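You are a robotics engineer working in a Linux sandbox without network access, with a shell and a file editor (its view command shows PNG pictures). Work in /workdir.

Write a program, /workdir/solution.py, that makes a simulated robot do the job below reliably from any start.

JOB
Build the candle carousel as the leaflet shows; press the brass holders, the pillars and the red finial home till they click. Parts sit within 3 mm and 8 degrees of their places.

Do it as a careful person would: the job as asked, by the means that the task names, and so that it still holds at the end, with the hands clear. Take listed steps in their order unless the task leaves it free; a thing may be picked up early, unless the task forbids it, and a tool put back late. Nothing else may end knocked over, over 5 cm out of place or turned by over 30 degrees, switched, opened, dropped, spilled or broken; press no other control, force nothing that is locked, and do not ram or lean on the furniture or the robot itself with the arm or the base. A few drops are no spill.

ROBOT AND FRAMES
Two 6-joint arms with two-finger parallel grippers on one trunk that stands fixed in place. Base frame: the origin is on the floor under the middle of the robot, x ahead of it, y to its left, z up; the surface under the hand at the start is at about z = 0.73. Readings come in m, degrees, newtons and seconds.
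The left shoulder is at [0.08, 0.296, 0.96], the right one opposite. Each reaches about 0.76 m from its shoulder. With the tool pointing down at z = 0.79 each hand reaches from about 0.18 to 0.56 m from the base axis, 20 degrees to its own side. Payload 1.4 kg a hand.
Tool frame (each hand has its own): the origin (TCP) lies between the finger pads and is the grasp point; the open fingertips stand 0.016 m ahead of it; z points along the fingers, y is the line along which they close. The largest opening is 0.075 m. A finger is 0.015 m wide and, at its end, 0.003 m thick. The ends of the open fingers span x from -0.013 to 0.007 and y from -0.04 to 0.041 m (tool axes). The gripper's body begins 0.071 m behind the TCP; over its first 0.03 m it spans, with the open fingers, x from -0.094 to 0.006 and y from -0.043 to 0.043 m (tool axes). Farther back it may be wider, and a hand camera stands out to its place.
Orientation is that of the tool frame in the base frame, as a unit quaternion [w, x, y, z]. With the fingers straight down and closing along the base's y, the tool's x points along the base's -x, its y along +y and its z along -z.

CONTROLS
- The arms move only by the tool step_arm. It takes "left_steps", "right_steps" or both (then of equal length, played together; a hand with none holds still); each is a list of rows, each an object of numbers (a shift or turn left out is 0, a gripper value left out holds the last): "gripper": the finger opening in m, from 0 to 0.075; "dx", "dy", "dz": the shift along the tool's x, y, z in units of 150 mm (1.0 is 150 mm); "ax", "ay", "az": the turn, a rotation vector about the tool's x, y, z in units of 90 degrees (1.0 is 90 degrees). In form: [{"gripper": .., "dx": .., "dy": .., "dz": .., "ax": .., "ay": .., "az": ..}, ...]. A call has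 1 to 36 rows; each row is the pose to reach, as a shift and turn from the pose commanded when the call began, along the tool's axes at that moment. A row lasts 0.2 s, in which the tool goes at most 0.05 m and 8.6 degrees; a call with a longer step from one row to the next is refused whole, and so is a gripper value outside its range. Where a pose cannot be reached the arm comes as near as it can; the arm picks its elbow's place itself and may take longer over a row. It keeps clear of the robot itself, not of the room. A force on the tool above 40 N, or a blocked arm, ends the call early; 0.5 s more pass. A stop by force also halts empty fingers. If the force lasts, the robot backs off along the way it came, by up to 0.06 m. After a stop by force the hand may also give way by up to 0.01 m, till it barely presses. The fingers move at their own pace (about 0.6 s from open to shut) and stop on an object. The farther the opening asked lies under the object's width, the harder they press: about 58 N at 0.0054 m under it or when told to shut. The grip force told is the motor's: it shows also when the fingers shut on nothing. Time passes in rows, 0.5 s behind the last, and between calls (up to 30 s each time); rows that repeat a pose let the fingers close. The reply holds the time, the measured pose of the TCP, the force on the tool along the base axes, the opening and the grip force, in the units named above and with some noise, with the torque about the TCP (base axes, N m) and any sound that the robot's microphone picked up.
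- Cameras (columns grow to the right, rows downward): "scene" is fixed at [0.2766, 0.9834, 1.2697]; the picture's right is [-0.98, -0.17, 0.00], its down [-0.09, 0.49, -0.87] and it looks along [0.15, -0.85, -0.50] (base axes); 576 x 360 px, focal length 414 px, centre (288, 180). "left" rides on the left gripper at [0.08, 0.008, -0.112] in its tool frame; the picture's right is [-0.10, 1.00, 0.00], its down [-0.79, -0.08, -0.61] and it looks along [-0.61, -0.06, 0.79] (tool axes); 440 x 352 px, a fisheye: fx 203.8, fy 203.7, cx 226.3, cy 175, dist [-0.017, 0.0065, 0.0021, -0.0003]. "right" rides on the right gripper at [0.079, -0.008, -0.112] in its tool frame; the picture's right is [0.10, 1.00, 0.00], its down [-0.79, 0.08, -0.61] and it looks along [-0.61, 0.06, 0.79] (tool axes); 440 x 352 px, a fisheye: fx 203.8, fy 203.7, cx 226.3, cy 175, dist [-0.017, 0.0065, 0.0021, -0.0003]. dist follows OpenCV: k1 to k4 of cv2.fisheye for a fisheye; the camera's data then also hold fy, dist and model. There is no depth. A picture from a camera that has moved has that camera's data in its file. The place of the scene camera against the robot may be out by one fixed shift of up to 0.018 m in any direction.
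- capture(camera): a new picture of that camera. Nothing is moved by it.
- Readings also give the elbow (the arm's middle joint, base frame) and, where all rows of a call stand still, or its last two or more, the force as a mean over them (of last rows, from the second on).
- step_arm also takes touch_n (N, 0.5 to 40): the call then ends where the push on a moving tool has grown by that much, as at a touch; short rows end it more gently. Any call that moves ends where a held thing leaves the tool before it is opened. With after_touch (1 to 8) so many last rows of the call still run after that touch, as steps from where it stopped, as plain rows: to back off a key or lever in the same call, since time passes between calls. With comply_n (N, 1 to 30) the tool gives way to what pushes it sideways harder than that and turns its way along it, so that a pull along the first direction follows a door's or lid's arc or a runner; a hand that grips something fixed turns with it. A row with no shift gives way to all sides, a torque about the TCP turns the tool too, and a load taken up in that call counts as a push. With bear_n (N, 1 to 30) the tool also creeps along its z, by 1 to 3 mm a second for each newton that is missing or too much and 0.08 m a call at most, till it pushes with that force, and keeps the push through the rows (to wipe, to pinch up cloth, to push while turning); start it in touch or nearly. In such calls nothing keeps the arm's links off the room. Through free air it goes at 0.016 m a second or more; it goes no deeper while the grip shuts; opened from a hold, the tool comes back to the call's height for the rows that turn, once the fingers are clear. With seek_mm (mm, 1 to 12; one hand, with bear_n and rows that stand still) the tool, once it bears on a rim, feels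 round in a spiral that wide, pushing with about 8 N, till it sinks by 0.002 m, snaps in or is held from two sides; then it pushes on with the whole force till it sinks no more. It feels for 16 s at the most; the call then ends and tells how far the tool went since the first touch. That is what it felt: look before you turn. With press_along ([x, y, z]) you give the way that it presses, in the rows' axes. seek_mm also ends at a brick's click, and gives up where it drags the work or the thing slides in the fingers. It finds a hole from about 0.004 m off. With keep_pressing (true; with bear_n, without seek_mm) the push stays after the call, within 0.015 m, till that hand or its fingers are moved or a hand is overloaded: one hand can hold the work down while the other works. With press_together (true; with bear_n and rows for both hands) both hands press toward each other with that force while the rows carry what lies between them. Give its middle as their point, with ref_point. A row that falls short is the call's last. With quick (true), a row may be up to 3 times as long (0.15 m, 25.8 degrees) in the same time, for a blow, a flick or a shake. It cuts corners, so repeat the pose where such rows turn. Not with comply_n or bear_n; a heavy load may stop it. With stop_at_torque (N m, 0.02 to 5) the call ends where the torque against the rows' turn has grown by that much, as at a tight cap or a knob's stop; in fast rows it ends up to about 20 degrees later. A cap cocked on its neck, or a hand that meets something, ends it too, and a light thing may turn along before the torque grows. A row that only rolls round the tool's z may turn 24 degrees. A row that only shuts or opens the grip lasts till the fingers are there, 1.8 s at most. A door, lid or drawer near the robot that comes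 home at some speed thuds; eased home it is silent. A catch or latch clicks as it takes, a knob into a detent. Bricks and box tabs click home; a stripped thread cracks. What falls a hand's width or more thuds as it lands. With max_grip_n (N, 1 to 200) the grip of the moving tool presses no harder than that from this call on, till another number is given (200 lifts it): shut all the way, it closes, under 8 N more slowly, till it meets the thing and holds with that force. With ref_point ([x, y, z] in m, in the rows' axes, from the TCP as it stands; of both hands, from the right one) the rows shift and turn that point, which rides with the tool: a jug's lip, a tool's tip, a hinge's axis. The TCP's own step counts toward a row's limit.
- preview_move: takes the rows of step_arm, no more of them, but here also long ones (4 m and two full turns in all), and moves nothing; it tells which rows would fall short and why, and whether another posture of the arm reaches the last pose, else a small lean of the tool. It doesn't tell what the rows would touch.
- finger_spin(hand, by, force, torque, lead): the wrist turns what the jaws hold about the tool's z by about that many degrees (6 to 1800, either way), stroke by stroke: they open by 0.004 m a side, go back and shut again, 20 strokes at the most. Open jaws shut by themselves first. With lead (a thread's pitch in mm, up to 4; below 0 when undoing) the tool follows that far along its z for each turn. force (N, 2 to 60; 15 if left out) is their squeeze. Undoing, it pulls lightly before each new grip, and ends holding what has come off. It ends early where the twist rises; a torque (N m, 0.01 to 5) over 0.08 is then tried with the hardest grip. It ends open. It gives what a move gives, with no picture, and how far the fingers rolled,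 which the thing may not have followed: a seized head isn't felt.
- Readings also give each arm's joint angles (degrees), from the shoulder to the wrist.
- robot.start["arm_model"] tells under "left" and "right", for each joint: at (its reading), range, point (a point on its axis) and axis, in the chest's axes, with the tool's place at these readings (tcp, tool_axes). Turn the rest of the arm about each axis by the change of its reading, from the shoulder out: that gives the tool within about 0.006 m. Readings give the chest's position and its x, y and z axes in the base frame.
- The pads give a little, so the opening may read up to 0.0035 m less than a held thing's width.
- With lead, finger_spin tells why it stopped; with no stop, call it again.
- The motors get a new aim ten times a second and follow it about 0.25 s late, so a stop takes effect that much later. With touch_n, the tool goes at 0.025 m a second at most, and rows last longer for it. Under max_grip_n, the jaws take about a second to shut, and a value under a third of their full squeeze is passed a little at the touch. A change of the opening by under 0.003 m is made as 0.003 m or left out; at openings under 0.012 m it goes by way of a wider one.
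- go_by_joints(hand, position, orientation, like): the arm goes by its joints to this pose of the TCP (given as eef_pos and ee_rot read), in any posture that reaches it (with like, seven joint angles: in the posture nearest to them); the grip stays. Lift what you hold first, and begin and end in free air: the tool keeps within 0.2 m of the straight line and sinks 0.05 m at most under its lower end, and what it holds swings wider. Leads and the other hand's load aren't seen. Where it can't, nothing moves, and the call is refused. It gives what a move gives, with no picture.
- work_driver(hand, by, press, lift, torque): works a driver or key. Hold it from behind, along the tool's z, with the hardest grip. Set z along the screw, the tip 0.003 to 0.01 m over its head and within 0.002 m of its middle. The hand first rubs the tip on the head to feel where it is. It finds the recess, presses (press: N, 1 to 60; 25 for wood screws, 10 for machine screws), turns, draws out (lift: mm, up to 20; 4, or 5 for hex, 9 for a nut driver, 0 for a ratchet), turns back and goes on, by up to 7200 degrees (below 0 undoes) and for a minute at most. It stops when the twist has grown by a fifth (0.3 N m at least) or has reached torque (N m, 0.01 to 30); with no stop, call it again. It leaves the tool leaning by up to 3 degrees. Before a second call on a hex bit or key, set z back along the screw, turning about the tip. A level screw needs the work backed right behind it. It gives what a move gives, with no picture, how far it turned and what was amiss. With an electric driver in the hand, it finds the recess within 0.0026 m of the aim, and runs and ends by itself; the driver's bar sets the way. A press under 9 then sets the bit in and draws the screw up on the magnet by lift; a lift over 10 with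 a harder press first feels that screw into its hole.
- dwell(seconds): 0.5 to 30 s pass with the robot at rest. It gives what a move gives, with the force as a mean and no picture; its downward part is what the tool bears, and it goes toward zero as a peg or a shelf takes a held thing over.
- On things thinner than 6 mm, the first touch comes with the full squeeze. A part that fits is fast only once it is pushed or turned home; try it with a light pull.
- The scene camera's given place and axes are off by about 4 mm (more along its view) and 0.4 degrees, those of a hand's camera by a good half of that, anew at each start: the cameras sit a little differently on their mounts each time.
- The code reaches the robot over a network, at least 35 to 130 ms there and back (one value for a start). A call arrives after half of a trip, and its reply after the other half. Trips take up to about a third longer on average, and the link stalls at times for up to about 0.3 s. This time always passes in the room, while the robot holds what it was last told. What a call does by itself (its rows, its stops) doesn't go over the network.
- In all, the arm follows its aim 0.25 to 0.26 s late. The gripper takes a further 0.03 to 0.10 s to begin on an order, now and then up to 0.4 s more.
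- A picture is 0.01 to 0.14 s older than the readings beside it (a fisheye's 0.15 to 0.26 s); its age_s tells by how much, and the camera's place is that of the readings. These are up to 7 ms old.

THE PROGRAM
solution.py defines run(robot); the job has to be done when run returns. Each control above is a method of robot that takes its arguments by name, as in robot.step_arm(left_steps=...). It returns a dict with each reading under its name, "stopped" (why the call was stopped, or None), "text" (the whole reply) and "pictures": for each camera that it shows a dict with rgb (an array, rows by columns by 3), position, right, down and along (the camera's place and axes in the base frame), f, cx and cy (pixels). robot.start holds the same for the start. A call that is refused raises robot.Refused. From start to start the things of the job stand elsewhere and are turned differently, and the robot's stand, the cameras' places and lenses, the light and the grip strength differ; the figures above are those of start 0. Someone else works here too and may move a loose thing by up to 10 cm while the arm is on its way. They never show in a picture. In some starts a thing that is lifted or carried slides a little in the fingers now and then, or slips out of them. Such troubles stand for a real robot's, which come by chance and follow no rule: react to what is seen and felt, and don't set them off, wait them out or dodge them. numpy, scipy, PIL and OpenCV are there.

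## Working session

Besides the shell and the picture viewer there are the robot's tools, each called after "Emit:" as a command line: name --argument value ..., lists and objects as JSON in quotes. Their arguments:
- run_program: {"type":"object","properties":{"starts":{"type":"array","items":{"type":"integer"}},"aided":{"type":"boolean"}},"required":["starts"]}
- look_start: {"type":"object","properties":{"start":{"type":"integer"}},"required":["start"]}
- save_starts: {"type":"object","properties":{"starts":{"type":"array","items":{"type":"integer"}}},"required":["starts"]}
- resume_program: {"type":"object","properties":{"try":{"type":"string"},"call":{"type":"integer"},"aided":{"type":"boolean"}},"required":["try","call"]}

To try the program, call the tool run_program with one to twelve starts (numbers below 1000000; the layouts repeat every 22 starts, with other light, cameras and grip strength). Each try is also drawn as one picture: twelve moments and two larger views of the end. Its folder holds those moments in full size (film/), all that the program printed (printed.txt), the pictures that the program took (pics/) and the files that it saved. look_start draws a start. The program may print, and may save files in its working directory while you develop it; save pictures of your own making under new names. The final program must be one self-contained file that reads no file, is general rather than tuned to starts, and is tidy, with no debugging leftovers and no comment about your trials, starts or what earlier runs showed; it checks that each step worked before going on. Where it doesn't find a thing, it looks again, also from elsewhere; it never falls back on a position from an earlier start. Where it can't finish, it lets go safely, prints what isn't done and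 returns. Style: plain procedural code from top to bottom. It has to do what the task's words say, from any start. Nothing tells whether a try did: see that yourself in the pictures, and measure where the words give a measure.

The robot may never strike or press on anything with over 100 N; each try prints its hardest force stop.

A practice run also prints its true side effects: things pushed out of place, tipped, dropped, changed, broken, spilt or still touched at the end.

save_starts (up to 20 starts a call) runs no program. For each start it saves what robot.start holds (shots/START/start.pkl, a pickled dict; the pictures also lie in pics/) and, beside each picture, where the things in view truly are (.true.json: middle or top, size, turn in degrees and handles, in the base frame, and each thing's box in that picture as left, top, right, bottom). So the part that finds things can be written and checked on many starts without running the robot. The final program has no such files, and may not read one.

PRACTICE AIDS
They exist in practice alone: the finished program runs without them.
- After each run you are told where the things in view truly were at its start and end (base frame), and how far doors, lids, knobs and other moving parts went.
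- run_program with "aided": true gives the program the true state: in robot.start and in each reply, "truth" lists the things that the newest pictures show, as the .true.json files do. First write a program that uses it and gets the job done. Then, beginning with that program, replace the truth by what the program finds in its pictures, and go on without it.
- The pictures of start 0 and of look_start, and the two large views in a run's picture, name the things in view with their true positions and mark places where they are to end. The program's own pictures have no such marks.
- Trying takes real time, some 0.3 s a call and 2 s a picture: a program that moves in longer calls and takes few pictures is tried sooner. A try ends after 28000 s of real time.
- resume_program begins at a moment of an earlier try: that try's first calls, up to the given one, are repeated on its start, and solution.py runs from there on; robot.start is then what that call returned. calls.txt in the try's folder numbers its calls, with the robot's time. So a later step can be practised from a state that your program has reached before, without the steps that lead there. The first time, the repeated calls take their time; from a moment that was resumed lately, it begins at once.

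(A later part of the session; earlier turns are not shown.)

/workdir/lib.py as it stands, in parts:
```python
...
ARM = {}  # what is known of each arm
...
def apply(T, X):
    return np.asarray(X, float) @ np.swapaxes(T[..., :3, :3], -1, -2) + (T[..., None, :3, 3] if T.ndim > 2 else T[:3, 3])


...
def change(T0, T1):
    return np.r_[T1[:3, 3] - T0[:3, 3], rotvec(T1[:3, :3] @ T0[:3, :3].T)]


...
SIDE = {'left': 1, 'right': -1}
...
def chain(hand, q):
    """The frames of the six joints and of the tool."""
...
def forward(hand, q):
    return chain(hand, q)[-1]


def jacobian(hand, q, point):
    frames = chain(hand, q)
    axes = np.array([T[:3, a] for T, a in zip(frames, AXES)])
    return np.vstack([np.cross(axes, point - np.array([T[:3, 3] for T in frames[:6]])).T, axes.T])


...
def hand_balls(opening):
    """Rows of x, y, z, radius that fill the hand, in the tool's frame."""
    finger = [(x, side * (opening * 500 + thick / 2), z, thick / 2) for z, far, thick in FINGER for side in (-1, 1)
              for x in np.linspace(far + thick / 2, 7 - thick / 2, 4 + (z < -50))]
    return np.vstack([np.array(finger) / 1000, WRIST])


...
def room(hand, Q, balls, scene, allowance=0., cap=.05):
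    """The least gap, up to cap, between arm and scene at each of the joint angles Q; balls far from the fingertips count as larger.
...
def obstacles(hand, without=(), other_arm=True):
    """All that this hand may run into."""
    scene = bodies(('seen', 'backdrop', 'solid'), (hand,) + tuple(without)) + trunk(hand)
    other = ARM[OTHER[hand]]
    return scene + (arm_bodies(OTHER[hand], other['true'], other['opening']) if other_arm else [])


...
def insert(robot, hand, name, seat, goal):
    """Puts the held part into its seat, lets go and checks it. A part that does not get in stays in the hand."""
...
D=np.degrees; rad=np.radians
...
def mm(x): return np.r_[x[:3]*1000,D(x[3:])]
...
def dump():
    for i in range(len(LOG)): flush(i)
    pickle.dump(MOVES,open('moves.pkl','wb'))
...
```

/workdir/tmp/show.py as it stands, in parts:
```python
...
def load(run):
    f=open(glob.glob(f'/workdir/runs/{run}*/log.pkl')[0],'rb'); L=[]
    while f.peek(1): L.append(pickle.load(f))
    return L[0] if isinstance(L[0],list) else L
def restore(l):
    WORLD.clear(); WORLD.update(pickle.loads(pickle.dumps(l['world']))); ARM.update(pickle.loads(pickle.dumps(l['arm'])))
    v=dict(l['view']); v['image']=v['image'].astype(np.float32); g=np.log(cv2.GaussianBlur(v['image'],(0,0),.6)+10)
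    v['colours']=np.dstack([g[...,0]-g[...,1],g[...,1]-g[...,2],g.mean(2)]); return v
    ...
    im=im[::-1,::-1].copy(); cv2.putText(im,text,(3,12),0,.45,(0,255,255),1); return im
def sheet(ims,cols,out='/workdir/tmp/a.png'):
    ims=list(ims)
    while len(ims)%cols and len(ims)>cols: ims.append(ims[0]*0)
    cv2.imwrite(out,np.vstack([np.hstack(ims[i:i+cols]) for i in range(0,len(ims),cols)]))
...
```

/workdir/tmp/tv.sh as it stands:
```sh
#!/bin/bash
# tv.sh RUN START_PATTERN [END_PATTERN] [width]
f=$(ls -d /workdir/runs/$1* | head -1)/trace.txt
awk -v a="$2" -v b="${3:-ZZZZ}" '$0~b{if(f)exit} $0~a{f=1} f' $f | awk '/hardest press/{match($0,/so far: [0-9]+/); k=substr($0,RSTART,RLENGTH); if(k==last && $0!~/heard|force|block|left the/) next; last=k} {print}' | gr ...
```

```bash
cd /workdir
cat src/70_find.py src/72_seek.py
```

```text
# ---------------------------------------------------------------- finding the kit

def in_kit(x, y, z=0):
    return where('kit') @ pose(np.array([x, y, z]) / 1000)


def lay_out(T):
    """Enters the kit as it is packed."""
    WORLD.clear()
    add('kit', T)
    add('base', T, 'kit')
    add('crossbar', in_kit(118, -240, 12.5), 'kit')
    for i in range(4):
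        add(f'candle {i}', in_kit(-145, -170 - 60 * i), 'kit')
    for i in range(2):
        add(f'pillar {i}', in_kit(25, -165 - 65 * i, 3), 'kit')


def guess_kit(view, count):
    """The poses within the robot's reach at which a plan of the kit matches a plan view of the picture best."""
    step, weights, scores, yaws = .005, np.array([1, .7, .25]), [], np.radians([0, -8, 8, -16, 16])
    X = np.dstack(np.meshgrid(np.arange(.07, .98, step), np.arange(-.75, .9, step), MAT + .008, indexing='ij'))
    seen = lookup(view['mask'], project(view, X)).astype(np.float32)
    picture = np.float32(lookup(view['colours'], project(view, X)) * weights * seen[..., None])
    P = np.dstack(np.meshgrid(np.arange(-46, 47) * step, np.arange(-90, 91) * step, 0, indexing='ij'))
    plan = [b for b in SHAPES['kit'] + SHAPES['base'] if b['role'] != 'solid']
    colours = np.array([MATERIALS[b['colour']][:3] for b in plan] + [MATERIALS['table'][:3]]) * weights
    for yaw in yaws:
        Y = P @ turn(UP * yaw)
        used = np.float32((np.abs(Y[..., :2] + [.02, 0]) < [.195, .43]).all(2))
        model = np.float32(colours[cast(plan, 20 * UP, unit(Y.reshape(-1, 3) - 20 * UP))[1]].reshape(Y.shape) * used[..., None])
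        n, both, squares, model_squares, *sums = [cv2.matchTemplate(np.ascontiguousarray(a), np.ascontiguousarray(b), cv2.TM_CCORR) for a, b in
                                                  [(seen, used), (picture, model), ((picture ** 2).sum(2), used), (seen, (model ** 2).sum(2))]
                                                  + [(picture[..., c], used) for c in range(3)] + [(seen, model[..., c]) for c in range(3)]]
        a, b = np.array(sums[:3]), np.array(sums[3:])
        spreads = np.maximum((n * squares - (a * a).sum(0)) * (n * model_squares - (b * b).sum(0)), 1e5)
        scores.append((n * both - (a * b).sum(0)) / np.sqrt(spreads) * np.minimum(n / 5000, 1) - .3 * abs(yaw))
    score, X, found = np.max(scores, 0), X[46:-46, 90:-90], []
    for _ in range(count):
        i = np.unravel_index(score.argmax(), score.shape)
        found.append(pose((*X[i][:2], MAT)) @ spin(2, yaws[np.argmax(scores, 0)[i]]))
        score[norm(X - X[i]) < .07] = -2
    return found


# bearing from the shoulder, distance, tilt and yaw of poses that overlook the table (left arm; mirrored for the right)
OVERLOOKS = [(-35, .3, 12, -15), (0, .38, 22, 0), (-50, .23, 0, -10), (5, .19, 0, 0), (42, .28, 6, 10)]


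def overlook(robot, hand, toward, reach, tilt, yaw):
    point = SHOULDER[hand] + reach * turn(UP * np.radians(SIDE[hand] * toward))[:, 0] + UP * (.05 if tilt > 10 else .025)
    return go(robot, hand, pointing(point, SIDE[hand] * yaw, tilt), WIDE)


def park(robot, hand):
    """Takes a hand out of the way; tells whether it is."""
    return norm(where(hand)[:3, 3] - SHOULDER[hand] - [.2, .035 * SIDE[hand], .025]) < .03 or overlook(robot, hand, 10, .2, 0, 10)


def make_room(robot, hand):
    """Parks the other hand, for which this one may have to step back first."""
    if not park(robot, OTHER[hand]) and not any(thing['parent'] == hand for thing in WORLD.values()):
        park(robot, hand)
        park(robot, OTHER[hand])


def look_down(robot, hand, point, swing=0, n=3000):
    """A view from high above on a point of the table."""
    toward, point = bearing(hand, point), np.r_[point[:2], MAT]
    yaw = toward / 2 + SIDE[hand] * swing + RNG.uniform(-40, 40, n)
    places = apply(pose(SHOULDER[hand]) @ spin(2, np.radians(toward + RNG.uniform(-35, 35, n))), RNG.uniform((.16, 0, .025), (.42, 0, .05), (n, 1, 3)))
    T = pointing(places[:, 0], yaw, RNG.uniform(-20, 40, n))
    seen, Q = apply(inv(T @ ARM[hand]['mount']), point[None])[:, 0], inverse(hand, T)
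    cost = (angle(seen, np.array([0, -.25, 1])) / 12) ** 2 + norm(seen) / .03 + ((yaw - toward / 2 - SIDE[hand] * swing) / 25) ** 2
    good = np.nonzero(leeway(Q) > 5)[0]
    good = good[np.argsort(cost[good])][:300]
    for i in good[room(hand, Q[good], own_balls(hand), obstacles(hand)) > .025][:4]:
        if go(robot, hand, T[i], WIDE):
            break
    return look(robot, hand, bare=ARM[hand]['opening'] > WIDE - .002)


def find_kit(robot, hand):
    """Ties an arm to the kit, and enters the kit if it is not known yet; returns the view that did it, or None."""
    known = 'kit' in WORLD
    for place in OVERLOOKS:
        overlook(robot, hand, *place)
        view = shoot(robot, hand, bare=True)
        expected = view['T']
        for guess in guess_kit(view, 4) + ([where('kit')] if known else []):
            if not known:
                lay_out(guess)
            view['T'] = where('kit') @ inv(guess) @ expected
            for _ in range(2):
                locate(view, spread((12, 12, 7), 2.5), spread(.01, .01))
            say('  kit', hand, guess[:2, 3], 'fit %.2f' % view['fit'])  #D
            if view['fit'] > .45:
                if not known:
                    camera = inv(where('kit')) @ view['T']
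                    kit = expected @ inv(camera)
                    lay_out(pose((*kit[:2, 3], MAT)) @ spin(2, rotvec(kit[:3, :3])[2]))
                    view['T'] = where('kit') @ camera
                learn(hand, error_gain(hand, ARM[hand]['true'], expected[:3, 3]), expected, view)
                return view
        if not known:
            WORLD.clear()
    return None


# ---------------------------------------------------------------- finding loose parts

# how a part may lie: degrees between its axis and the vertical
RESTS = {'holder': (0, 42, 105, 180), 'fir': (0, 90, 101), 'finial': (0, 90, 114), 'candle': (0, 90), 'pillar': (0, 90),
         'turntable': (0, 29, 42, 108), 'fan': (0,), 'crossbar': (0,), 'base': (0,)}
SHADES = np.array([[.5, -.5, 0], [.5, .5, .35], [0, 0, 1]])


def shown(kind):
    return [body for body in SHAPES[kind] if body['role'] in VISIBLE]


def middle(name):
    return apply(where(name), apply(SHAPES[WORLD[name]['kind']][0]['T'], SHAPES[WORLD[name]['kind']][0]['middle']))


def resting(kind, R):
    """How high a part's origin lies above the ground when it is turned by R."""
    if kind == 'crossbar':
        return 0 * R[..., 2, 2]
    r, z = np.vstack([body['profile'] for body in shown(kind) if 'profile' in body]).T
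    return (r * norm(R[..., :2, 2])[..., None] - z * R[..., 2, 2, None]).max(-1)


def grounds(X):
    """The heights of table, mat and base, each with the mask of the points X that may rest on it."""
    x, y, _ = apply(inv(where('kit')), X).T
    off_mat = np.maximum(np.abs(x + .02) - .17, np.abs(y) - .4)
    off_base = norm(X[:, :2] - where('base')[:2, 3]) - .108
    on_table = (x > -.245) & (x < .19) & (y < .455) & (y > -.58)
    return [(TABLE, on_table & (off_mat > -.003)), (MAT, (off_mat < .015) & (off_base > 0)), (MAT + .02, off_base < .005)]


def evidence(view, without):
    """For each material, from -1 to 1: how much more each pixel looks like it than like the known scene; and that scene's depth."""
    y, x = np.mgrid[:224:2, :view['mask'].shape[1]:2]
    scene, names = bodies(VISIBLE, without) + [b for b in bodies(('solid',)) if b['colour'] == 'room'], list(MATERIALS)
    depth, index = cast(scene, view['T'][:3, 3], rays(view, np.column_stack([x.ravel(), y.ravel()]) + .5))
    label = np.array([-1 if b['role'] == 'solid' else names.index(b['colour']) for b in scene] + [names.index('room')])[index]
    depth, label = [a.reshape(x.shape).repeat(2, 0).repeat(2, 1) for a in (depth, label)]
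    colours, usable = view['colours'][:224], (view['mask'][:224] > 0) & (label >= 0)
    mat = usable & (label == 0)
    shades = (colours - np.median(colours[mat] if mat.any() else colours.reshape(-1, 3), 0)) @ SHADES.T
    like = [(1 + (((shades - SHADES @ m[:3]) / m[3:]) ** 2).sum(2) / 5) ** -4 / np.prod(m[3:]) for m in MATERIALS.values()]
    for name, weight in (('white', 8000), ('rack', 1500)):
        like[names.index(name)] += weight * (view['image'][:224].min(2) > 230)
    known = sum((cv2.dilate(np.float32(label == i), np.ones((3, 3))) + .05) * p for i, p in enumerate(like)) + 1
    return {name: np.float32((1.05 * p - known) / (.95 * p + known) * usable) for name, p in zip(names, like)}, depth


def sightings(kind, views, proofs, count):
    """The likeliest places of the middles of parts of this kind, by the colour of their main body."""
    body, step = shown(kind)[-1 if kind == 'fan' else 0], .004
    x, y = np.meshgrid(np.arange(-.27, .2, step), np.arange(-.58, .48, step), indexing='ij')
    X = apply(where('kit'), np.column_stack([x.ravel(), y.ravel(), 0 * x.ravel()]))
    width = .06 if kind == 'fan' else .5 * norm(body['size'][::2]) if kind == 'crossbar' else .7 * body['profile'][:, 0].max()
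    options = []
    for height in (0, .013, .03):
        total, seen = 0, .7
        for view, (proof, _) in zip(views, proofs):
            uv = project(view, (X + UP * height).reshape(x.shape + (3,)))
            total += lookup(np.pad(np.maximum(proof[body['colour']], 0), ((0, 1), (0, 0))), uv)
            seen += lookup(view['mask'], uv)
        options.append(cv2.GaussianBlur(np.float32(total / seen), (0, 0), .7 * width / step).ravel())
    score, found = np.max(options, 0) - 2 * ~np.any([ok for _, ok in grounds(X)], 0), []
    while len(found) < count and score.max() > .03:
        i = score.argmax()
        found.append(X[i] + UP * (0, .013, .03)[np.argmax(options, 0)[i]])
        score[norm(X - X[i]) < width + .018] = -2
    return found


def match(kind, views, proofs, point, radius):
    """Lays each way in which the part may rest near a point over the views; returns scores and poses, best first."""
    parts, turns = shown(kind), {'fan': range(0, 36, 6), 'crossbar': range(0, 180, 6)}.get(kind, range(0, 360, 15))
    R = np.array([spin(2, np.radians(a)) @ spin(1, np.radians(t)) for t in RESTS[kind] for a in (turns if t % 180 or kind in ('fan', 'crossbar') else [0])])
    centre = SHAPES[kind][0]['middle']
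    reach = max(norm(apply(b['T'], b['middle']) - centre) + b['reach'] for b in parts[:3])
    x, y = np.meshgrid(*[np.linspace(-radius, radius, 21)] * 2)
    X = point * [1, 1, 0] + np.column_stack([x.ravel(), y.ravel(), 0 * x.ravel()])
    X = np.vstack([X[ok] + UP * z for z, ok in grounds(X)])
    if not len(X):
        return []
    T = pose(UP * resting(kind, R[:, :3, :3])[:, None] - apply(R, centre[None])[:, 0] * [1, 1, 0]) @ R
    heights, total, area = apply(T, centre[None])[:, 0], np.zeros((len(T), len(X))), np.zeros(len(T))
    for view, (proof, depth) in zip(views, proofs):
        eye, at = view['T'][:3, 3], project(view, point)
        scale = 1.1 * view['f'][0] / norm(point - eye)
        if not lookup(cv2.dilate(view['mask'], np.ones((9, 9))), at[None]):
            continue
        pixel = max(reach * scale / 24, .7)
        inner, outer = [np.arange(-n, n + 1) * pixel for n in (int(reach * scale / pixel) + 2, int((reach + 1.5 * radius + .03) * scale / pixel) + 4)]
        D, uv = rays(view, at + np.dstack(np.meshgrid(inner, inner)).reshape(-1, 2)), at + np.dstack(np.meshgrid(outer, outer))
        open_ = lookup(np.float32(depth > norm(point - eye) - .015), uv) * (np.abs(uv - view['centre']) < [220, 175]).all(2) * (uv[..., 1] < 223)
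        patches = {b['colour']: np.float32(lookup(proof[b['colour']], uv) * open_) for b in parts}
        for i in range(len(T)):
            _, index = cast([dict(b, T=pose(point - heights[i]) @ T[i] @ b['T']) for b in parts], eye, D)
            label = np.array([b['colour'] for b in parts] + [''])[index].reshape(len(inner), -1)
            scores = sum(cv2.matchTemplate(patch, np.float32(label == colour), cv2.TM_CCORR) for colour, patch in patches.items())
            total[i] += lookup(scores, (project(view, X + heights[i]) - at) / pixel + (len(scores) - 1) / 2)[:] * pixel ** 2
            area[i] += (index >= 0).sum() * pixel ** 2 * (lookup(view['mask'], uv) * open_)[len(scores) // 2:, len(scores) // 2:][:len(inner), :len(inner)][label != ''].mean()
    best = total.argmax(1)
    return sorted([(total[i, j] / (np.median(area) + 30), pose(X[j]) @ T[i]) for i, j in enumerate(best)], key=lambda item: -item[0])


def cover(name, views, proofs):
    """How well the colours within the thing's outline agree with it: the sum over its pixels in plain sight, and their number."""
    parts, total, area = [b for b in bodies(VISIBLE) if b['names'][0] == name], 0, 0
    for view, (proof, depth) in zip(views, proofs):
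        size = int(1.2 * view['f'][0] * max(norm(apply(b['T'], b['middle']) - middle(name)) + b['reach'] for b in parts) / norm(middle(name) - view['T'][:3, 3]))
        offsets = np.arange(-size, size + 1, 1 + size // 40)
        uv = (project(view, middle(name)).round() + np.dstack(np.meshgrid(offsets, offsets)).reshape(-1, 2)).astype(int)
        uv = uv[(uv >= 0).all(1) & (uv < depth.shape[::-1]).all(1)]
        t, index = cast(parts, view['T'][:3, 3], rays(view, uv))
        seen = (t < depth[uv[:, 1], uv[:, 0]]) & (view['mask'][uv[:, 1], uv[:, 0]] > 0)
        total += sum(proof[b['colour']][uv[:, 1], uv[:, 0]][seen & (index == i)].sum() for i, b in enumerate(parts)) * (1 + size // 40) ** 2
        area += seen.sum() * (1 + size // 40) ** 2
    return total, area


def face_holes(name, views, period):
    """Turns a thing about its axis to where its holes are darkest and the firs on it greenest."""
    T, holes, scores = where(name), SHAPES[WORLD[name]['kind']][0]['holes'], []
    firs = [other for other in WORLD if WORLD[other]['parent'] == name and WORLD[other]['kind'] == 'fir']
    turns = np.radians(np.arange(-period / 2, period / 2, 2))
    for a in turns:
        put(name, T @ spin(2, a))
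        X, score = apply(where(name), holes[:, :3]), 0
        for view in views:
            around = project(view, X[:, None] + np.vstack([np.zeros(3), 1.9 * holes[0, 3] * ring(1, 1)[0] @ T[:3, :3].T]))
            light = lookup(view['colours'], around)[..., 2]
            score += np.sum(np.clip(np.sort(light[:, 1:], 1)[:, 1] - light[:, 0], 0, .5) * lookup(view['mask'], around[:, 0]))
            for fir in firs:
                uv = project(view, apply(where(fir), UP * np.array([[.02], [.034], [.046]])))
                score += np.mean(np.clip(lookup(view['colours'], uv) @ [-1, 1, 0], 0, 1) * lookup(view['mask'], uv))
        scores.append(score)
    put(name, T @ spin(2, turns[np.argmax(np.convolve(scores, [1, 2, 1], 'same') - .15 * np.abs(turns))]))


def examine(name, views, guesses, doubt=None):
    """Measures a part from each of some guesses at its pose and keeps the best, with its lead over the best that lies otherwise.
    Tells whether edges and colours agree with that."""
    thing, proofs, results = WORLD[name], [evidence(view, (name,)) for view in views], []
    for T in guesses:
        put(name, T)
        shift = (3, 3, 4 if thing['kind'] == 'turntable' and len(views) > 1 else 1)
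        free = {name: spread(shift, (.8, .8, 4) if abs(T[2, 2]) > .99 else (2.5, 2.5, 7)) if doubt is None else doubt}
        share = fit(free, views, wide=True)
        if thing['kind'] == 'turntable':
            face_holes(name, views, 120)
            share = fit(free, views)
        results.append((share - .1 * (T[2, 2] < -.9),) + cover(name, views, proofs) + (where(name),))
    scale = np.median([area for _, _, area, _ in results]) + 30
    scores = [share + .5 * total / scale for share, total, _, _ in results]
    share, total, area, T = results[np.argmax(scores)]
    put(name, T)
    thing['lead'] = max(scores) - max([score for score, result in zip(scores, results) if angle(result[3][:3, 2], T[:3, 2]) > 25], default=0)
    say('   examine', name, len(views), 'lead %.2f' % thing['lead'], ' '.join('t%.0f:%.2f+%.2f' % (angle(r[3][:3, 2], UP), r[0], r[1] / scale) for _, r in sorted(zip(scores, results), key=lambda x: -x[0])[:4]))  #D
    return min(share, total / (area + 30)) > .15 and share + total / (area + 30) > .6


def distinct(matches, count):
    """The best matches for each way of resting, up to `count` of each that differ clearly in their heading."""
    kept = []
    for score, T in matches:
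        alike = [other for other in kept if abs(other[2, 2] - T[2, 2]) < .01]
        if len(alike) < count and score > matches[0][0] - .3 and all(angle(T[:3, 2], other[:3, 2]) > 30 for other in alike):
            kept.append(T)
    return kept


def nearest(views, point, count):
    """The indices of the nearest views that show a point."""
    showing = [i for i, view in enumerate(views) if lookup(view['mask'], project(view, point[None]))[0]]
    return sorted(showing, key=lambda i: norm(views[i]['T'][:3, 3] - point))[:count]


def leash(kind):
    """How far from a sighting a part's middle may lie."""
    return .035 if kind in ('fan', 'turntable', 'crossbar', 'pillar', 'base') else .018


def spot(names, views):
    """Enters those of the missing parts that the views show."""
    for kind in dict.fromkeys(name.split()[0] for name in names):
        missing, proofs, found = [name for name in names if name.split()[0] == kind], [evidence(view, ()) for view in views], []
        for point in sightings(kind, views, proofs, len(missing) + 3):
            near = nearest(views, point, 3)
            found.append((match(kind, [views[i] for i in near], [proofs[i] for i in near], point, leash(kind)), [views[i] for i in near]))
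        for matches, near in sorted([item for item in found if item[0] and item[0][0][0] > .1], key=lambda item: -item[0][0][0]):
            point = apply(matches[0][1], SHAPES[kind][0]['middle'])
            if missing and all(norm(middle(other) - point) > .02 for other in WORLD if WORLD[other]['kind'] == kind):
                add(missing[0], matches[0][1])
                if examine(missing[0], near, distinct(matches, 2)):
                    WORLD[missing.pop(0)]['views'] = near
                else:
                    del WORLD[missing[0]]


def still_there(name, view):
    """Checks and refines a part's pose with a close view, and with the earlier ones if it has not moved."""
    thing, before, point = WORLD[name], where(name), middle(name)
    views, guesses = [view], [before]
    if not thing['parent']:
        matches = match(thing['kind'], views, [evidence(view, (name,))], point, .018)
        if not matches or matches[0][0] < .2:
            return False
        stayed = norm(apply(matches[0][1], SHAPES[thing['kind']][0]['middle']) - point) < .014
        views += [old for old in thing['views'] if stayed and norm(old['T'][:3, 3] - view['T'][:3, 3]) > .04][:3]
        guesses = guesses * (len(views) > 1) + distinct(matches, 3)
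    if examine(name, views, guesses):
        thing['views'] = views
        return True
    put(name, before)
    return False


def hidden(name, view):
    """Whether most of a part is out of a view's sight."""
    X, eye = apply(where(name), load_balls(WORLD[name]['kind'])[:, :3]), view['T'][:3, 3]
    shown = (cast(bodies(VISIBLE, [name]), eye, unit(X - eye))[0] > norm(X - eye)) * lookup(view['mask'], project(view, X))
    return WORLD[name]['kind'] != 'fan' and shown.mean() < .5


def look_closer(robot, name):
    """Checks a loose part with a close view from a new side."""
    point, views = middle(name), WORLD[name]['views']
    hand = min(SIDE, key=lambda h: norm(point - SHOULDER[h]))
    make_room(robot, hand)
    watch(robot, hand, point[None], point - (views[0]['T'] if views else where(hand))[:3, 3])
    view = look(robot, hand, bare=True)
    return still_there(name, view) or hidden(name, view)


PARTS = ['fan', 'turntable', 'crossbar'] + [f'{kind} {i}' for kind, n in (('pillar', 2), ('fir', 3), ('holder', 4), ('candle', 4)) for i in range(n)] + ['finial']
SURVEY = [('left', -120, 120), ('left', -90, 340), ('right', -120, -110), ('right', -60, -370)]


def survey(robot, views=(), near=None):
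    """Looks over the table until every part is known; if given, first around the point `near`. Tells whether all are."""
    views = list(views)
    for attempt in range(3):
        places = [(hand, in_kit(x + 40 * attempt, y + 50 * (0, 1, -1)[attempt])[:3, 3]) for hand, x, y in SURVEY]
        if near is not None and not attempt:
            hand = min(SIDE, key=lambda h: norm(near - SHOULDER[h]))
            places = [(hand, near + [0, y, 0]) for y in (-.06, .06)]
        for hand, point in places:
            make_room(robot, hand)
            views.append(look_down(robot, hand, point, 25 * (0, 1, -1)[attempt]))
        spot([name for name in PARTS if name not in WORLD], views)
        if all(name in WORLD for name in PARTS):
            return True
    return False
```

View /workdir/runs/029_start44/film.png

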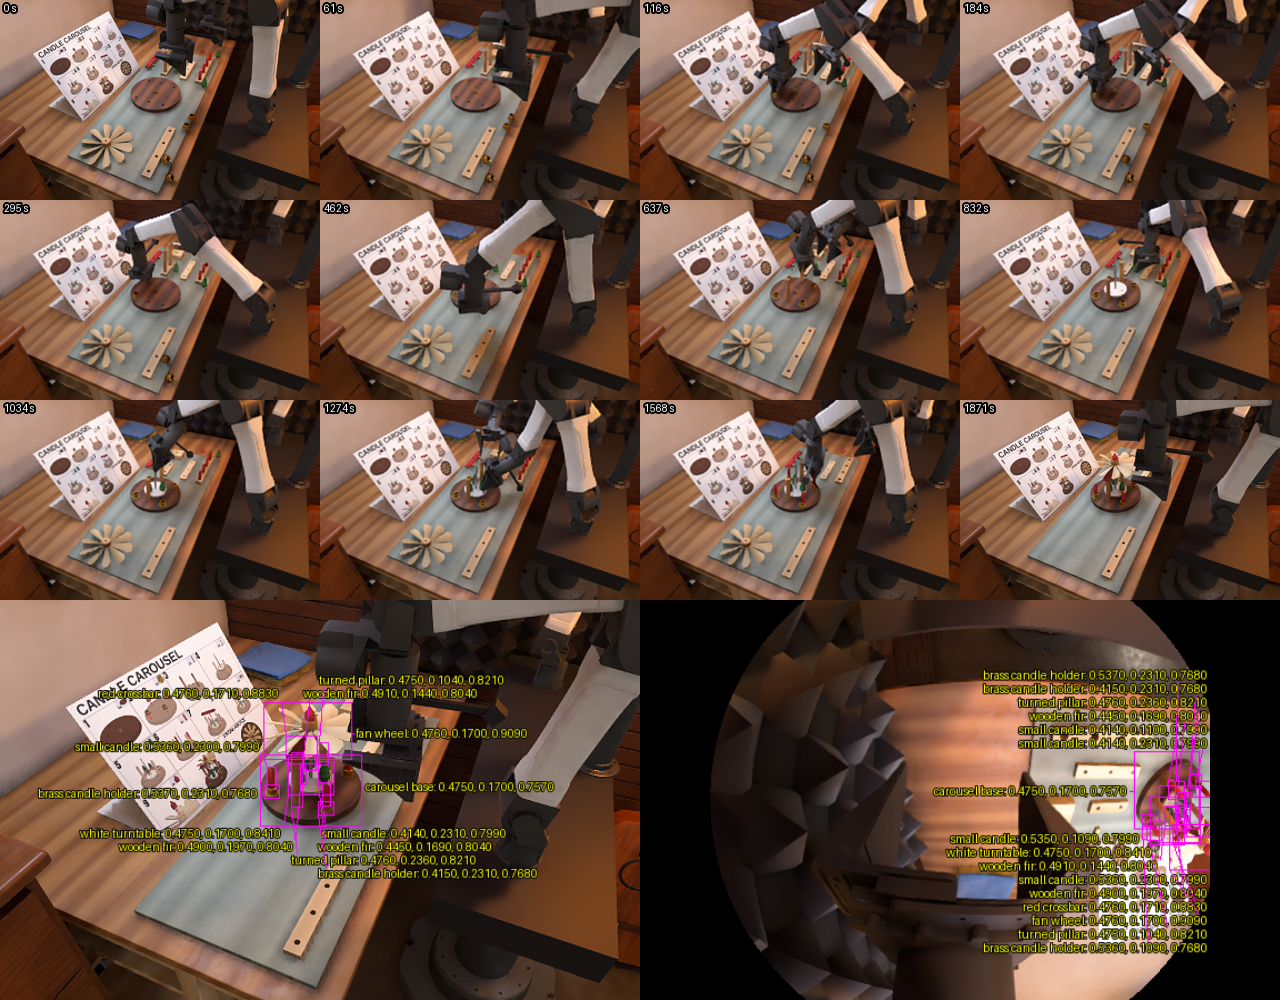

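```bash
cd /workdir && cat > tmp/g1.py <<'E'
import sys,pickle,glob; sys.path.insert(0,'/workdir')
from lib import *
for h in SIDE: ARM[h]=dict(error=np.zeros(20))
def grav(q):
    "unit-mass torques for three masses: hand, forearm, upper arm"
    fr=chain('left',q); pts=[(apply(fr[6],(-.03,0,-.12)),6),((fr[2][:3,3]+fr[3][:3,3])/2,3),((fr[1][:3,3]+fr[2][:3,3])/2,2)]
    out=[]
    for p,n in pts:
        t=jacobian('left',q,p)[2]; t[n:]=0; out.append(t)
    return np.array(out)
rows=[]
for f in sorted(glob.glob('runs/029*/moves.pkl')):
    M=pickle.load(open(f,'rb'))
    for i,m in enumerate(M):
        m['run']=f.split('/')[1]; m['g']=grav(m['q1']); m['i']=i
        m['last']= not(i+1<len(M) and M[i+1]['tags']==m['tags'] and M[i+1]['hand']==m['hand'] and len(m['Q'])>=30)
        rows.append(m)
pickle.dump(rows,open('tmp/moves029.pkl','wb'))
import collections
print(collections.Counter(tuple(m['tags'][:3]) for m in rows).most_common(24))
for j in range(6):
    res=[];cur=[];co=[]
    for run in sorted({m['run'] for m in rows}):
        for h in SIDE:
            S=[m for m in rows if m['run']==run and m['hand']==h and m['tags'][0]=='drive' and m['last'] and not m['stopped'] and len(m['Q'])>4]
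            S=[m for m in S if abs(m['q1'][j]-m['q0'][j])>rad(3) and np.sign(m['Q'][-1,j]-m['Q'][-4,j])==np.sign(m['q1'][j]-m['q0'][j]) and abs(m['Q'][-1,j]-m['Q'][-4,j])>rad(.3)]
            if len(S)<15: continue
            e=D(np.array([m['Q'][-1,j]-m['q1'][j] for m in S])); w=np.sign([m['q1'][j]-m['q0'][j] for m in S]); g=np.array([m['g'][:,j]@[1.2,.9,1] for m in S])*9.8
            cur+=list(e-D(np.array([wi*m['lag'][j]+m['sag'][j] for wi,m in zip(w,S)])))
            A=np.column_stack([w,np.ones(len(S)),g,w*np.abs(g)]) if j in (1,2,3,4) else np.column_stack([w,np.ones(len(S))])
            x=np.linalg.lstsq(A,e,rcond=None)[0]; res+=list(e-A@x); co.append(x)
    print('j%d'%(j+1),'n',len(res),'current sd %.2f'%np.std(cur),'fit sd %.2f'%np.std(res),'mad %.2f'%(1.48*np.median(np.abs(res))),'coef',np.mean(co,0),'+-',np.std(co,0))
E
python tmp/g1.py
```

```text
[(('nudge', 'settle', 'aim'), 1093), (('drive', 'go', 'overlook'), 595), (('drive', 'go', 'look_down'), 562), (('drive', 'glide', 'take'), 522), (('nudge', 'settle', 'take'), 472), (('drive', 'go', 'approach'), 337), (('drive', 'go', '<genexpr>'), 303), (('push', 'enter', 'insert'), 297), (('relax', 'push', 'enter'), 297), (('drive', 'glide', 'enter'), 258), (('drive', 'go', 'insert'), 247), (('grip', 'take', 'build'), 238), (('drive', 'glide', 'let_go'), 227), (('push', 'press', 'insert'), 180), (('relax', 'push', 'press'), 180), (('grip', 'let_go', 'insert'), 175), (('drive', 'turn_spindle', '<genexpr>'), 110), (('grip', 'turn_spindle', '<genexpr>'), 93), (('push', 'lower', 'insert'), 76), (('relax', 'push', 'lower'), 76), (('drive', 'go', 'lay_down'), 64), (('drive', 'glide', 'turn_spindle'), 62), (('drive', 'glide', 'lay_down'), 51), (('grip', 'let_go', 'lay_down'), 51)]
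j1 n 1386 current sd 0.16 fit sd 0.15 mad 0.13 coef [0.43 0.  ] +- [0.05 0.05]
j2 n 2015 current sd 0.42 fit sd 0.21 mad 0.17 coef [ 0.52 -0.05  0.03  0.15] +- [0.15 0.14 0.02 0.01]
j3 n 1733 current sd 0.40 fit sd 0.36 mad 0.26 coef [0.6  0.01 0.04 0.12] +- [0.69 0.61 0.15 0.17]
j4 n 1739 current sd 0.49 fit sd 0.46 mad 0.24 coef [1.17 0.   0.14 0.26] +- [0.14 0.08 0.43 0.39]
j5 n 736 current sd 0.26 fit sd 0.19 mad 0.14 coef [ 1.05  0.02 -0.15  0.67] +- [0.13 0.06 1.85 1.73]
j6 n 1421 current sd 0.48 fit sd 0.45 mad 0.22 coef [ 0.98 -0.  ] +- [0.15 0.07]
```

```bash
cd /workdir && cat > tmp/g2.py <<'E'
import sys,pickle,glob; sys.path.insert(0,'/workdir')
from lib import *
rows=pickle.load(open('tmp/moves029.pkl','rb'))
W=np.array([1.2,.9,1])*9.8
for j in range(6):
    S=[m for m in rows if m['tags'][0]=='drive' and m['last'] and not m['stopped'] and len(m['Q'])>4]
    S=[m for m in S if abs(m['q1'][j]-m['q0'][j])>rad(1) and (np.sign(np.diff(m['Q'][-5:,j]))==np.sign(m['q1'][j]-m['q0'][j])).all()]
    w=np.sign([m['q1'][j]-m['q0'][j] for m in S]); e=D(np.array([m['Q'][-1,j]-m['q1'][j] for m in S]))*w
    g=np.abs(np.array([m['g'][:,j]@W for m in S])); sp=D(np.array([abs(m['Q'][-1,j]-m['Q'][-3,j])/2 for m in S]))
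    key=[(m['run'],m['hand']) for m in S]; K=sorted(set(key)); I=np.array([[k==x for x in K] for k in key],float)
    ok=sp>.4; A=np.column_stack([I,g,w,w*g]) if j else np.column_stack([I,w]); wt=ok*1.
    for _ in range(5):
        x=np.linalg.lstsq(A*wt[:,None],e*wt,rcond=None)[0]; r=e-A@x; wt=ok/(1+(r/.2)**2)**.5
    print('j%d'%(j+1),'L0 %.2f +- %.2f'%(x[:len(K)].mean(),x[:len(K)].std()),'g,w,wg',x[len(K):].round(3),'g range',np.percentile(g,[5,50,95]).round(1))
    for a,b in [(0,.05),(.05,.1),(.1,.2),(.2,.4),(.4,.8),(.8,1.6),(1.6,3),(3,20)]:
        s=(sp>=a)&(sp<b)
        if s.sum()>10: print('    speed %.2f-%.2f n %4d'%(a,b,s.sum()),'pct 5/25/50/75/95',np.percentile(r[s],[5,25,50,75,95]))
E
python tmp/g2.py
```

```text
j1 L0 0.43 +- 0.06 g,w,wg [0.01] g range [0. 0. 0.]
    speed 0.00-0.05 n   16 pct 5/25/50/75/95 [-0.67 -0.59 -0.49 -0.11 -0.02]
    speed 0.05-0.10 n   40 pct 5/25/50/75/95 [-0.38 -0.12 -0.03  0.08  0.23]
    speed 0.10-0.20 n  274 pct 5/25/50/75/95 [-0.23 -0.08 -0.    0.07  0.2 ]
    speed 0.20-0.40 n  472 pct 5/25/50/75/95 [-0.26 -0.09 -0.    0.1   0.25]
    speed 0.40-0.80 n  595 pct 5/25/50/75/95 [-0.21 -0.08  0.01  0.1   0.25]
    speed 0.80-1.60 n   37 pct 5/25/50/75/95 [-0.33 -0.12 -0.03  0.06  0.22]
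    speed 1.60-3.00 n   15 pct 5/25/50/75/95 [-0.45 -0.24 -0.2   0.06  0.2 ]
    speed 3.00-20.00 n   17 pct 5/25/50/75/95 [-0.59 -0.47 -0.35 -0.11  0.12]
j2 L0 0.53 +- 0.14 g,w,wg [ 0.15  0.02 -0.04] g range [ 2.4  6.4 10.1]
    speed 0.00-0.05 n   19 pct 5/25/50/75/95 [-1.69 -0.73 -0.34 -0.21  0.01]
    speed 0.05-0.10 n   50 pct 5/25/50/75/95 [-0.45 -0.2  -0.06  0.06  0.29]
    speed 0.10-0.20 n  599 pct 5/25/50/75/95 [-0.33 -0.15 -0.02  0.09  0.28]
    speed 0.20-0.40 n  880 pct 5/25/50/75/95 [-0.34 -0.15 -0.02  0.11  0.3 ]
    speed 0.40-0.80 n  584 pct 5/25/50/75/95 [-0.3  -0.13  0.    0.12  0.31]
    speed 0.80-1.60 n   16 pct 5/25/50/75/95 [-0.43 -0.33 -0.01  0.1   0.14]
    speed 1.60-3.00 n   14 pct 5/25/50/75/95 [-0.36 -0.26 -0.06  0.11  0.23]
j3 L0 1.09 +- 0.10 g,w,wg [-0.01 -0.83  0.17] g range [3.1 4.  4.7]
    speed 0.00-0.05 n   20 pct 5/25/50/75/95 [-1.98 -1.6  -1.13 -0.65 -0.3 ]
    speed 0.05-0.10 n   78 pct 5/25/50/75/95 [-0.54 -0.1   0.13  0.36  0.62]
    speed 0.10-0.20 n  543 pct 5/25/50/75/95 [-0.63 -0.21 -0.01  0.22  0.71]
    speed 0.20-0.40 n  770 pct 5/25/50/75/95 [-0.46 -0.19  0.    0.21  0.49]
    speed 0.40-0.80 n  480 pct 5/25/50/75/95 [-0.41 -0.15 -0.01  0.16  0.44]
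    speed 0.80-1.60 n   24 pct 5/25/50/75/95 [-0.44 -0.01  0.08  0.28  0.37]
    speed 1.60-3.00 n   21 pct 5/25/50/75/95 [-0.47 -0.2  -0.03  0.24  0.55]
j4 L0 1.22 +- 0.12 g,w,wg [ 0.25  0.01 -0.19] g range [0.  0.3 1. ]
    speed 0.05-0.10 n   40 pct 5/25/50/75/95 [-1.56 -0.61 -0.23  0.06  0.25]
    speed 0.10-0.20 n  560 pct 5/25/50/75/95 [-0.6  -0.26 -0.11  0.05  0.37]
    speed 0.20-0.40 n  573 pct 5/25/50/75/95 [-0.51 -0.21 -0.04  0.15  0.46]
    speed 0.40-0.80 n  554 pct 5/25/50/75/95 [-0.43 -0.16 -0.01  0.13  0.4 ]
    speed 0.80-1.60 n  138 pct 5/25/50/75/95 [-0.33 -0.08  0.04  0.18  0.44]
j5 L0 1.14 +- 0.11 g,w,wg [ 0.35 -0.02  0.1 ] g range [0.  0.1 0.4]
    speed 0.00-0.05 n   21 pct 5/25/50/75/95 [-1.58 -1.14 -0.77 -0.26 -0.09]
    speed 0.05-0.10 n   71 pct 5/25/50/75/95 [-1.74 -0.26 -0.14 -0.03  0.34]
    speed 0.10-0.20 n  221 pct 5/25/50/75/95 [-0.4  -0.21 -0.11 -0.02  0.2 ]
    speed 0.20-0.40 n  261 pct 5/25/50/75/95 [-0.32 -0.19 -0.1   0.01  0.16]
    speed 0.40-0.80 n  211 pct 5/25/50/75/95 [-0.21 -0.1  -0.03  0.06  0.17]
    speed 0.80-1.60 n   26 pct 5/25/50/75/95 [-0.2  -0.07  0.02  0.08  0.18]
    speed 1.60-3.00 n   23 pct 5/25/50/75/95 [-0.    0.19  0.38  0.46  0.51]
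j6 L0 0.92 +- 0.14 g,w,wg [15.08  0.02 -1.69] g range [0. 0. 0.]
    speed 0.00-0.05 n   14 pct 5/25/50/75/95 [-1.13 -0.82 -0.63 -0.16  0.12]
    speed 0.05-0.10 n   57 pct 5/25/50/75/95 [-0.64 -0.33 -0.18 -0.07  0.12]
    speed 0.10-0.20 n  354 pct 5/25/50/75/95 [-0.56 -0.32 -0.18 -0.03  0.17]
    speed 0.20-0.40 n  461 pct 5/25/50/75/95 [-0.45 -0.25 -0.12  0.    0.2 ]
    speed 0.40-0.80 n  437 pct 5/25/50/75/95 [-0.41 -0.17 -0.03  0.1   0.32]
    speed 0.80-1.60 n  114 pct 5/25/50/75/95 [-0.68 -0.13 -0.    0.14  0.3 ]
    speed 1.60-3.00 n   20 pct 5/25/50/75/95 [-0.28 -0.08  0.11  0.35  0.73]
    speed 3.00-20.00 n   53 pct 5/25/50/75/95 [-0.07  0.37  0.99  1.44  2.03]
```

```bash
cd /workdir && cat > tmp/mv.py <<'E'
"mv.py RUN t0 t1 logidx name: moves in a time span"
import sys,pickle,glob; sys.path.insert(0,'/workdir/tmp')
from show import *
run,t0,t1,idx=sys.argv[1],float(sys.argv[2]),float(sys.argv[3]),int(sys.argv[4])
L=load(run); M=pickle.load(open(glob.glob(f'/workdir/runs/{run}*/moves.pkl')[0],'rb')); restore(L[idx]); first=True
for m in M:
    if t0<=m['t']<=t1:
        h=m['hand']; off=ARM[h]['true']-ARM[h]['q']
        if first: print('q',D(m['q0']).round(1),'lag',D(m['lag']).round(2),'sag',D(m['sag']).round(2),'kick',D(m['kick']).round(2)); first=False
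        big=m['Q'][np.abs(m['Q']-m['q0']).argmax(0),range(6)]
        print('%.0f'%m['t'],h[0],m['tags'][0][:5],m['tags'][1][:6],'aim',D(m['Q'][-1]-m['q0']).round(1),'peak' if m['tags'][0]=='nudge' else '',D(big-m['q0']).round(1) if m['tags'][0]=='nudge' else '','got',D(m['q1']-m['q0']).round(2),'mm',mm(change(forward(h,m['q0']+off),forward(h,m['q1']+off)))[:3].round(1),'F',m['F'].round(),'gap %.0f'%(1000*room(h,(m['q1']+off)[None],hand_balls(ARM[h]['opening']),obstacles(h))[0]))
E
python tmp/mv.py 029_start61 1196 1247 157 | tr -s ' '; python tmp/mv.py 029_start65 1003 1018 135 | tr -s ' '
```

```text
q [48.7 68.3 40. 40.1 23.3 32.5] lag [0.42 1.5 0.89 1.56 1.05 0.88] sag [-0.01 -0.11 -0.16 -0.12 0.05 0.01] kick [0.96 3.28 2. 2.02 1.86 1.2 ]
1196 r push enter aim [-0. 3.8 0.9 1.9 -0.9 0. ] got [ 0.1 0.34 0.18 0.26 -0.09 -0.02] mm [-2.6 -1.2 -5. ] F [-1. 1. 8.] gap 4
1198 r relax push aim [-0. -0.9 -0.2 -0.1 0. 0. ] got [ 0.08 -0.13 -0.18 0.04 0.05 0.01] mm [0.1 1.2 2.3] F [-0. -0. 0.] gap 3
1202 r drive glide aim [ 0.1 2. -3.8 2.6 1.4 -0.5] got [ 0.07 0.69 -2.42 1.4 0.9 -0.3 ] mm [3.1 0.7 5.8] F [-4. -5. -0.] gap 1
1205 r nudge settle aim [-0. -0.1 -0.2 -0.4 -1.8 0. ] peak [-0. -0.1 -0.2 -2.9 -2.4 0. ] got [-0.05 -0.03 -0.3 -0.6 -0.9 0.11] mm [0.9 4.4 2.5] F [1. 0. 0.] gap -1
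1207 r nudge settle aim [-0. 0.2 -0.2 0.3 0.1 0. ] peak [-0. 3.8 -0.2 2.6 2.2 0. ] got [ 0.06 -0.06 1.42 -0.08 0.28 -0.02] mm [-3.4 -4.3 -7.6] F [ 0. 0. -1.] gap 1
1208 r nudge settle aim [-0. -0.4 -0.2 -0.7 -0.1 0. ] peak [-0. -4.4 -0.2 -3.6 -2.1 0. ] got [ 0.02 -0.95 1.17 -1.71 -0.15 0.01] mm [2.2 3.6 5.4] F [-0. 0. 0.] gap 0
1209 r nudge settle aim [-0. -0.1 -0.2 0.2 0. 0. ] peak [-0. -0.1 -0.2 2.4 0. 0. ] got [-0.01 0. 0.08 0.19 -0. -0.02] mm [-0.6 -0.9 -0.8] F [1. 1. 0.] gap 1
1210 r nudge settle aim [-0. -0.1 -0.2 -0. 0. 0. ] peak [-0. -0.1 -0.2 1.9 0. 0. ] got [-0.02 -0.06 0.09 0.07 -0.02 0.01] mm [-0.2 -0.4 -0. ] F [1. 2. 0.] gap 1
1215 r push enter aim [-0. 4.2 0.9 1.9 -0.9 0. ] got [-0.01 0.52 0.41 -0.1 -0. -0.08] mm [-1.7 -2.2 -7.7] F [-1. 1. 7.] gap 2
1216 r relax push aim [-0. -0.9 -0.2 -0.1 0. 0. ] got [ 0.04 -0.07 -0.28 0.07 0.11 0.08] mm [0.6 0.9 2.3] F [-0. -0. -1.] gap 1
1221 r drive glide aim [ 0.2 2.1 -4.8 3.6 1. -0.3] got [ 0.16 0.75 -3.39 2.36 0.62 -0.06] mm [2. 2.2 9.2] F [-4. -4. -0.] gap -1
1224 r nudge settle aim [-0. 1.9 -0.3 -0.8 -0.3 0. ] peak [-0. 2.7 -0.3 -3.8 -2.8 0. ] got [-0.05 1.09 -1.22 -0.21 -0.3 0.09] mm [ 1.7 2.6 -3.8] F [-2. -4. 1.] gap -3
1226 r nudge settle aim [-0. -0.1 -0.3 0.3 -0. 0. ] peak [-0. -0.1 -0.3 3.3 -2. 0. ] got [-0.01 0.04 -0.54 1.38 -0. -0.05] mm [-2. -2.6 0.6] F [-4. -5. -2.] gap -2
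1227 r nudge settle aim [-0. -0.1 -0.3 -0.6 -0.1 0. ] peak [-0. -0.1 -0.3 -3.1 -2.3 0. ] got [ 0.01 -0.17 -0.26 -0.17 -0.31 0.03] mm [0.6 2.4 3.4] F [2. 2. 1.] gap -3
1228 r nudge settle aim [-0. 1.9 -0.3 -0.4 0.3 0. ] peak [-0. 2.7 -0.3 -3. 2.5 0. ] got [ 0. 0.21 -0.1 -0.2 0.4 -0.04] mm [ 1.2 -0.4 -1. ] F [-1. -2. 1.] gap -3
1229 r nudge settle aim [-0. 0.3 -0.3 -0.1 -0.1 0. ] peak [-0. 3.9 -0.3 2.2 -2. 0. ] got [ 0.04 0.66 -1.52 1.41 0.01 0.05] mm [-1. -0.5 0. ] F [-4. -6. -2.] gap -3
1230 r nudge settle aim [-0. 0.3 -0.3 -0.5 -0.1 0. ] peak [-0. 3.8 -0.3 -2.9 -2.5 0. ] got [-0.09 0.1 -0.91 -0.12 0.01 -0.02] mm [3. 2.2 4.6] F [2. 2. 2.] gap -4
1235 r push enter aim [-0. 5. 0.8 2. -0.9 0. ] got [ 0.1 0.89 -0.32 -0.84 1.28 -0.06] mm [ 3.1 -0.3 -5.1] F [-6. -5. 7.] gap -5
1236 r relax push aim [-0. -0.9 -0.3 -0.1 0. 0. ] got [-0.05 0.55 -1.87 1.52 0.32 0.07] mm [ 1. -1. 3.3] F [1. 2. 2.] gap -4
1246 r drive glide aim [-0.4 8.4 0.1 14.1 -3.2 2.3] got [ 0.11 2.69 -3.11 4.99 0.51 0.91] mm [ -9.1 -10.7 -16.6] F [-2. 0. 14.] gap 1
q [-33. 5.5 149.9 22.9 -41.3 -81.5] lag [0.49 1.4 1.13 1.02 1.17 1.09] sag [ 0.01 0.16 -0.32 -0.1 -0.02 0.03] kick [1.05 3.5 2. 2.78 1.35 1.2 ]
1005 r drive glide aim [ 0.1 -1.9 -2. -0.1 0.3 -1.6] got [-0.03 -1.01 -1.22 0.01 -0. -0.8 ] mm [10.1 -7. 7.4] F [-0. -1. -2.] gap 15
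1011 r drive glide aim [ 8.3 10.1 3.7 -18.8 1.5 11.4] got [ 7.81 9.23 3.91 -17.2 1.11 10.3 ] mm [ 8.2 29.4 -38.8] F [-2. 0. 1.] gap 0
1013 r nudge settle aim [ 0. -0. -0.2 -2.7 -0.2 0.1] peak [ 0. -3.8 -0.2 -3.3 -2. 0.1] got [-0.01 -0.83 -0.01 -1.81 -0.13 0.01] mm [ 9. -4.1 4.4] F [-1. 1. 0.] gap 2
1015 r nudge settle aim [ 0.1 2.1 -0.2 0.2 -0. 0.1] peak [ 1.3 2.8 -0.2 3.5 -0. 0.1] got [ 0.31 1.18 -0.01 0.81 -0.1 -0.01] mm [-6. 4.6 -4.8] F [-1. 0. 1.] gap 2
1016 r nudge settle aim [-0.6 -1.6 -0.2 -0.6 -0. 0.1] peak [-2.1 -2.3 -0.2 -3.6 -0. 0.1] got [-0.91 -1.05 0.02 -1.2 0.13 -0.01] mm [ 6.5 -7.8 4.5] F [ 1. -1. -0.] gap -0
1017 r grip take aim [ 0. 0.2 -0.2 -0.2 -0. 0.1] got [-0.23 -0.02 0.03 0.03 -0.01 -0. ] mm [-0.4 -0.9 -0. ] F [-0. 2. -0.] gap -0
```

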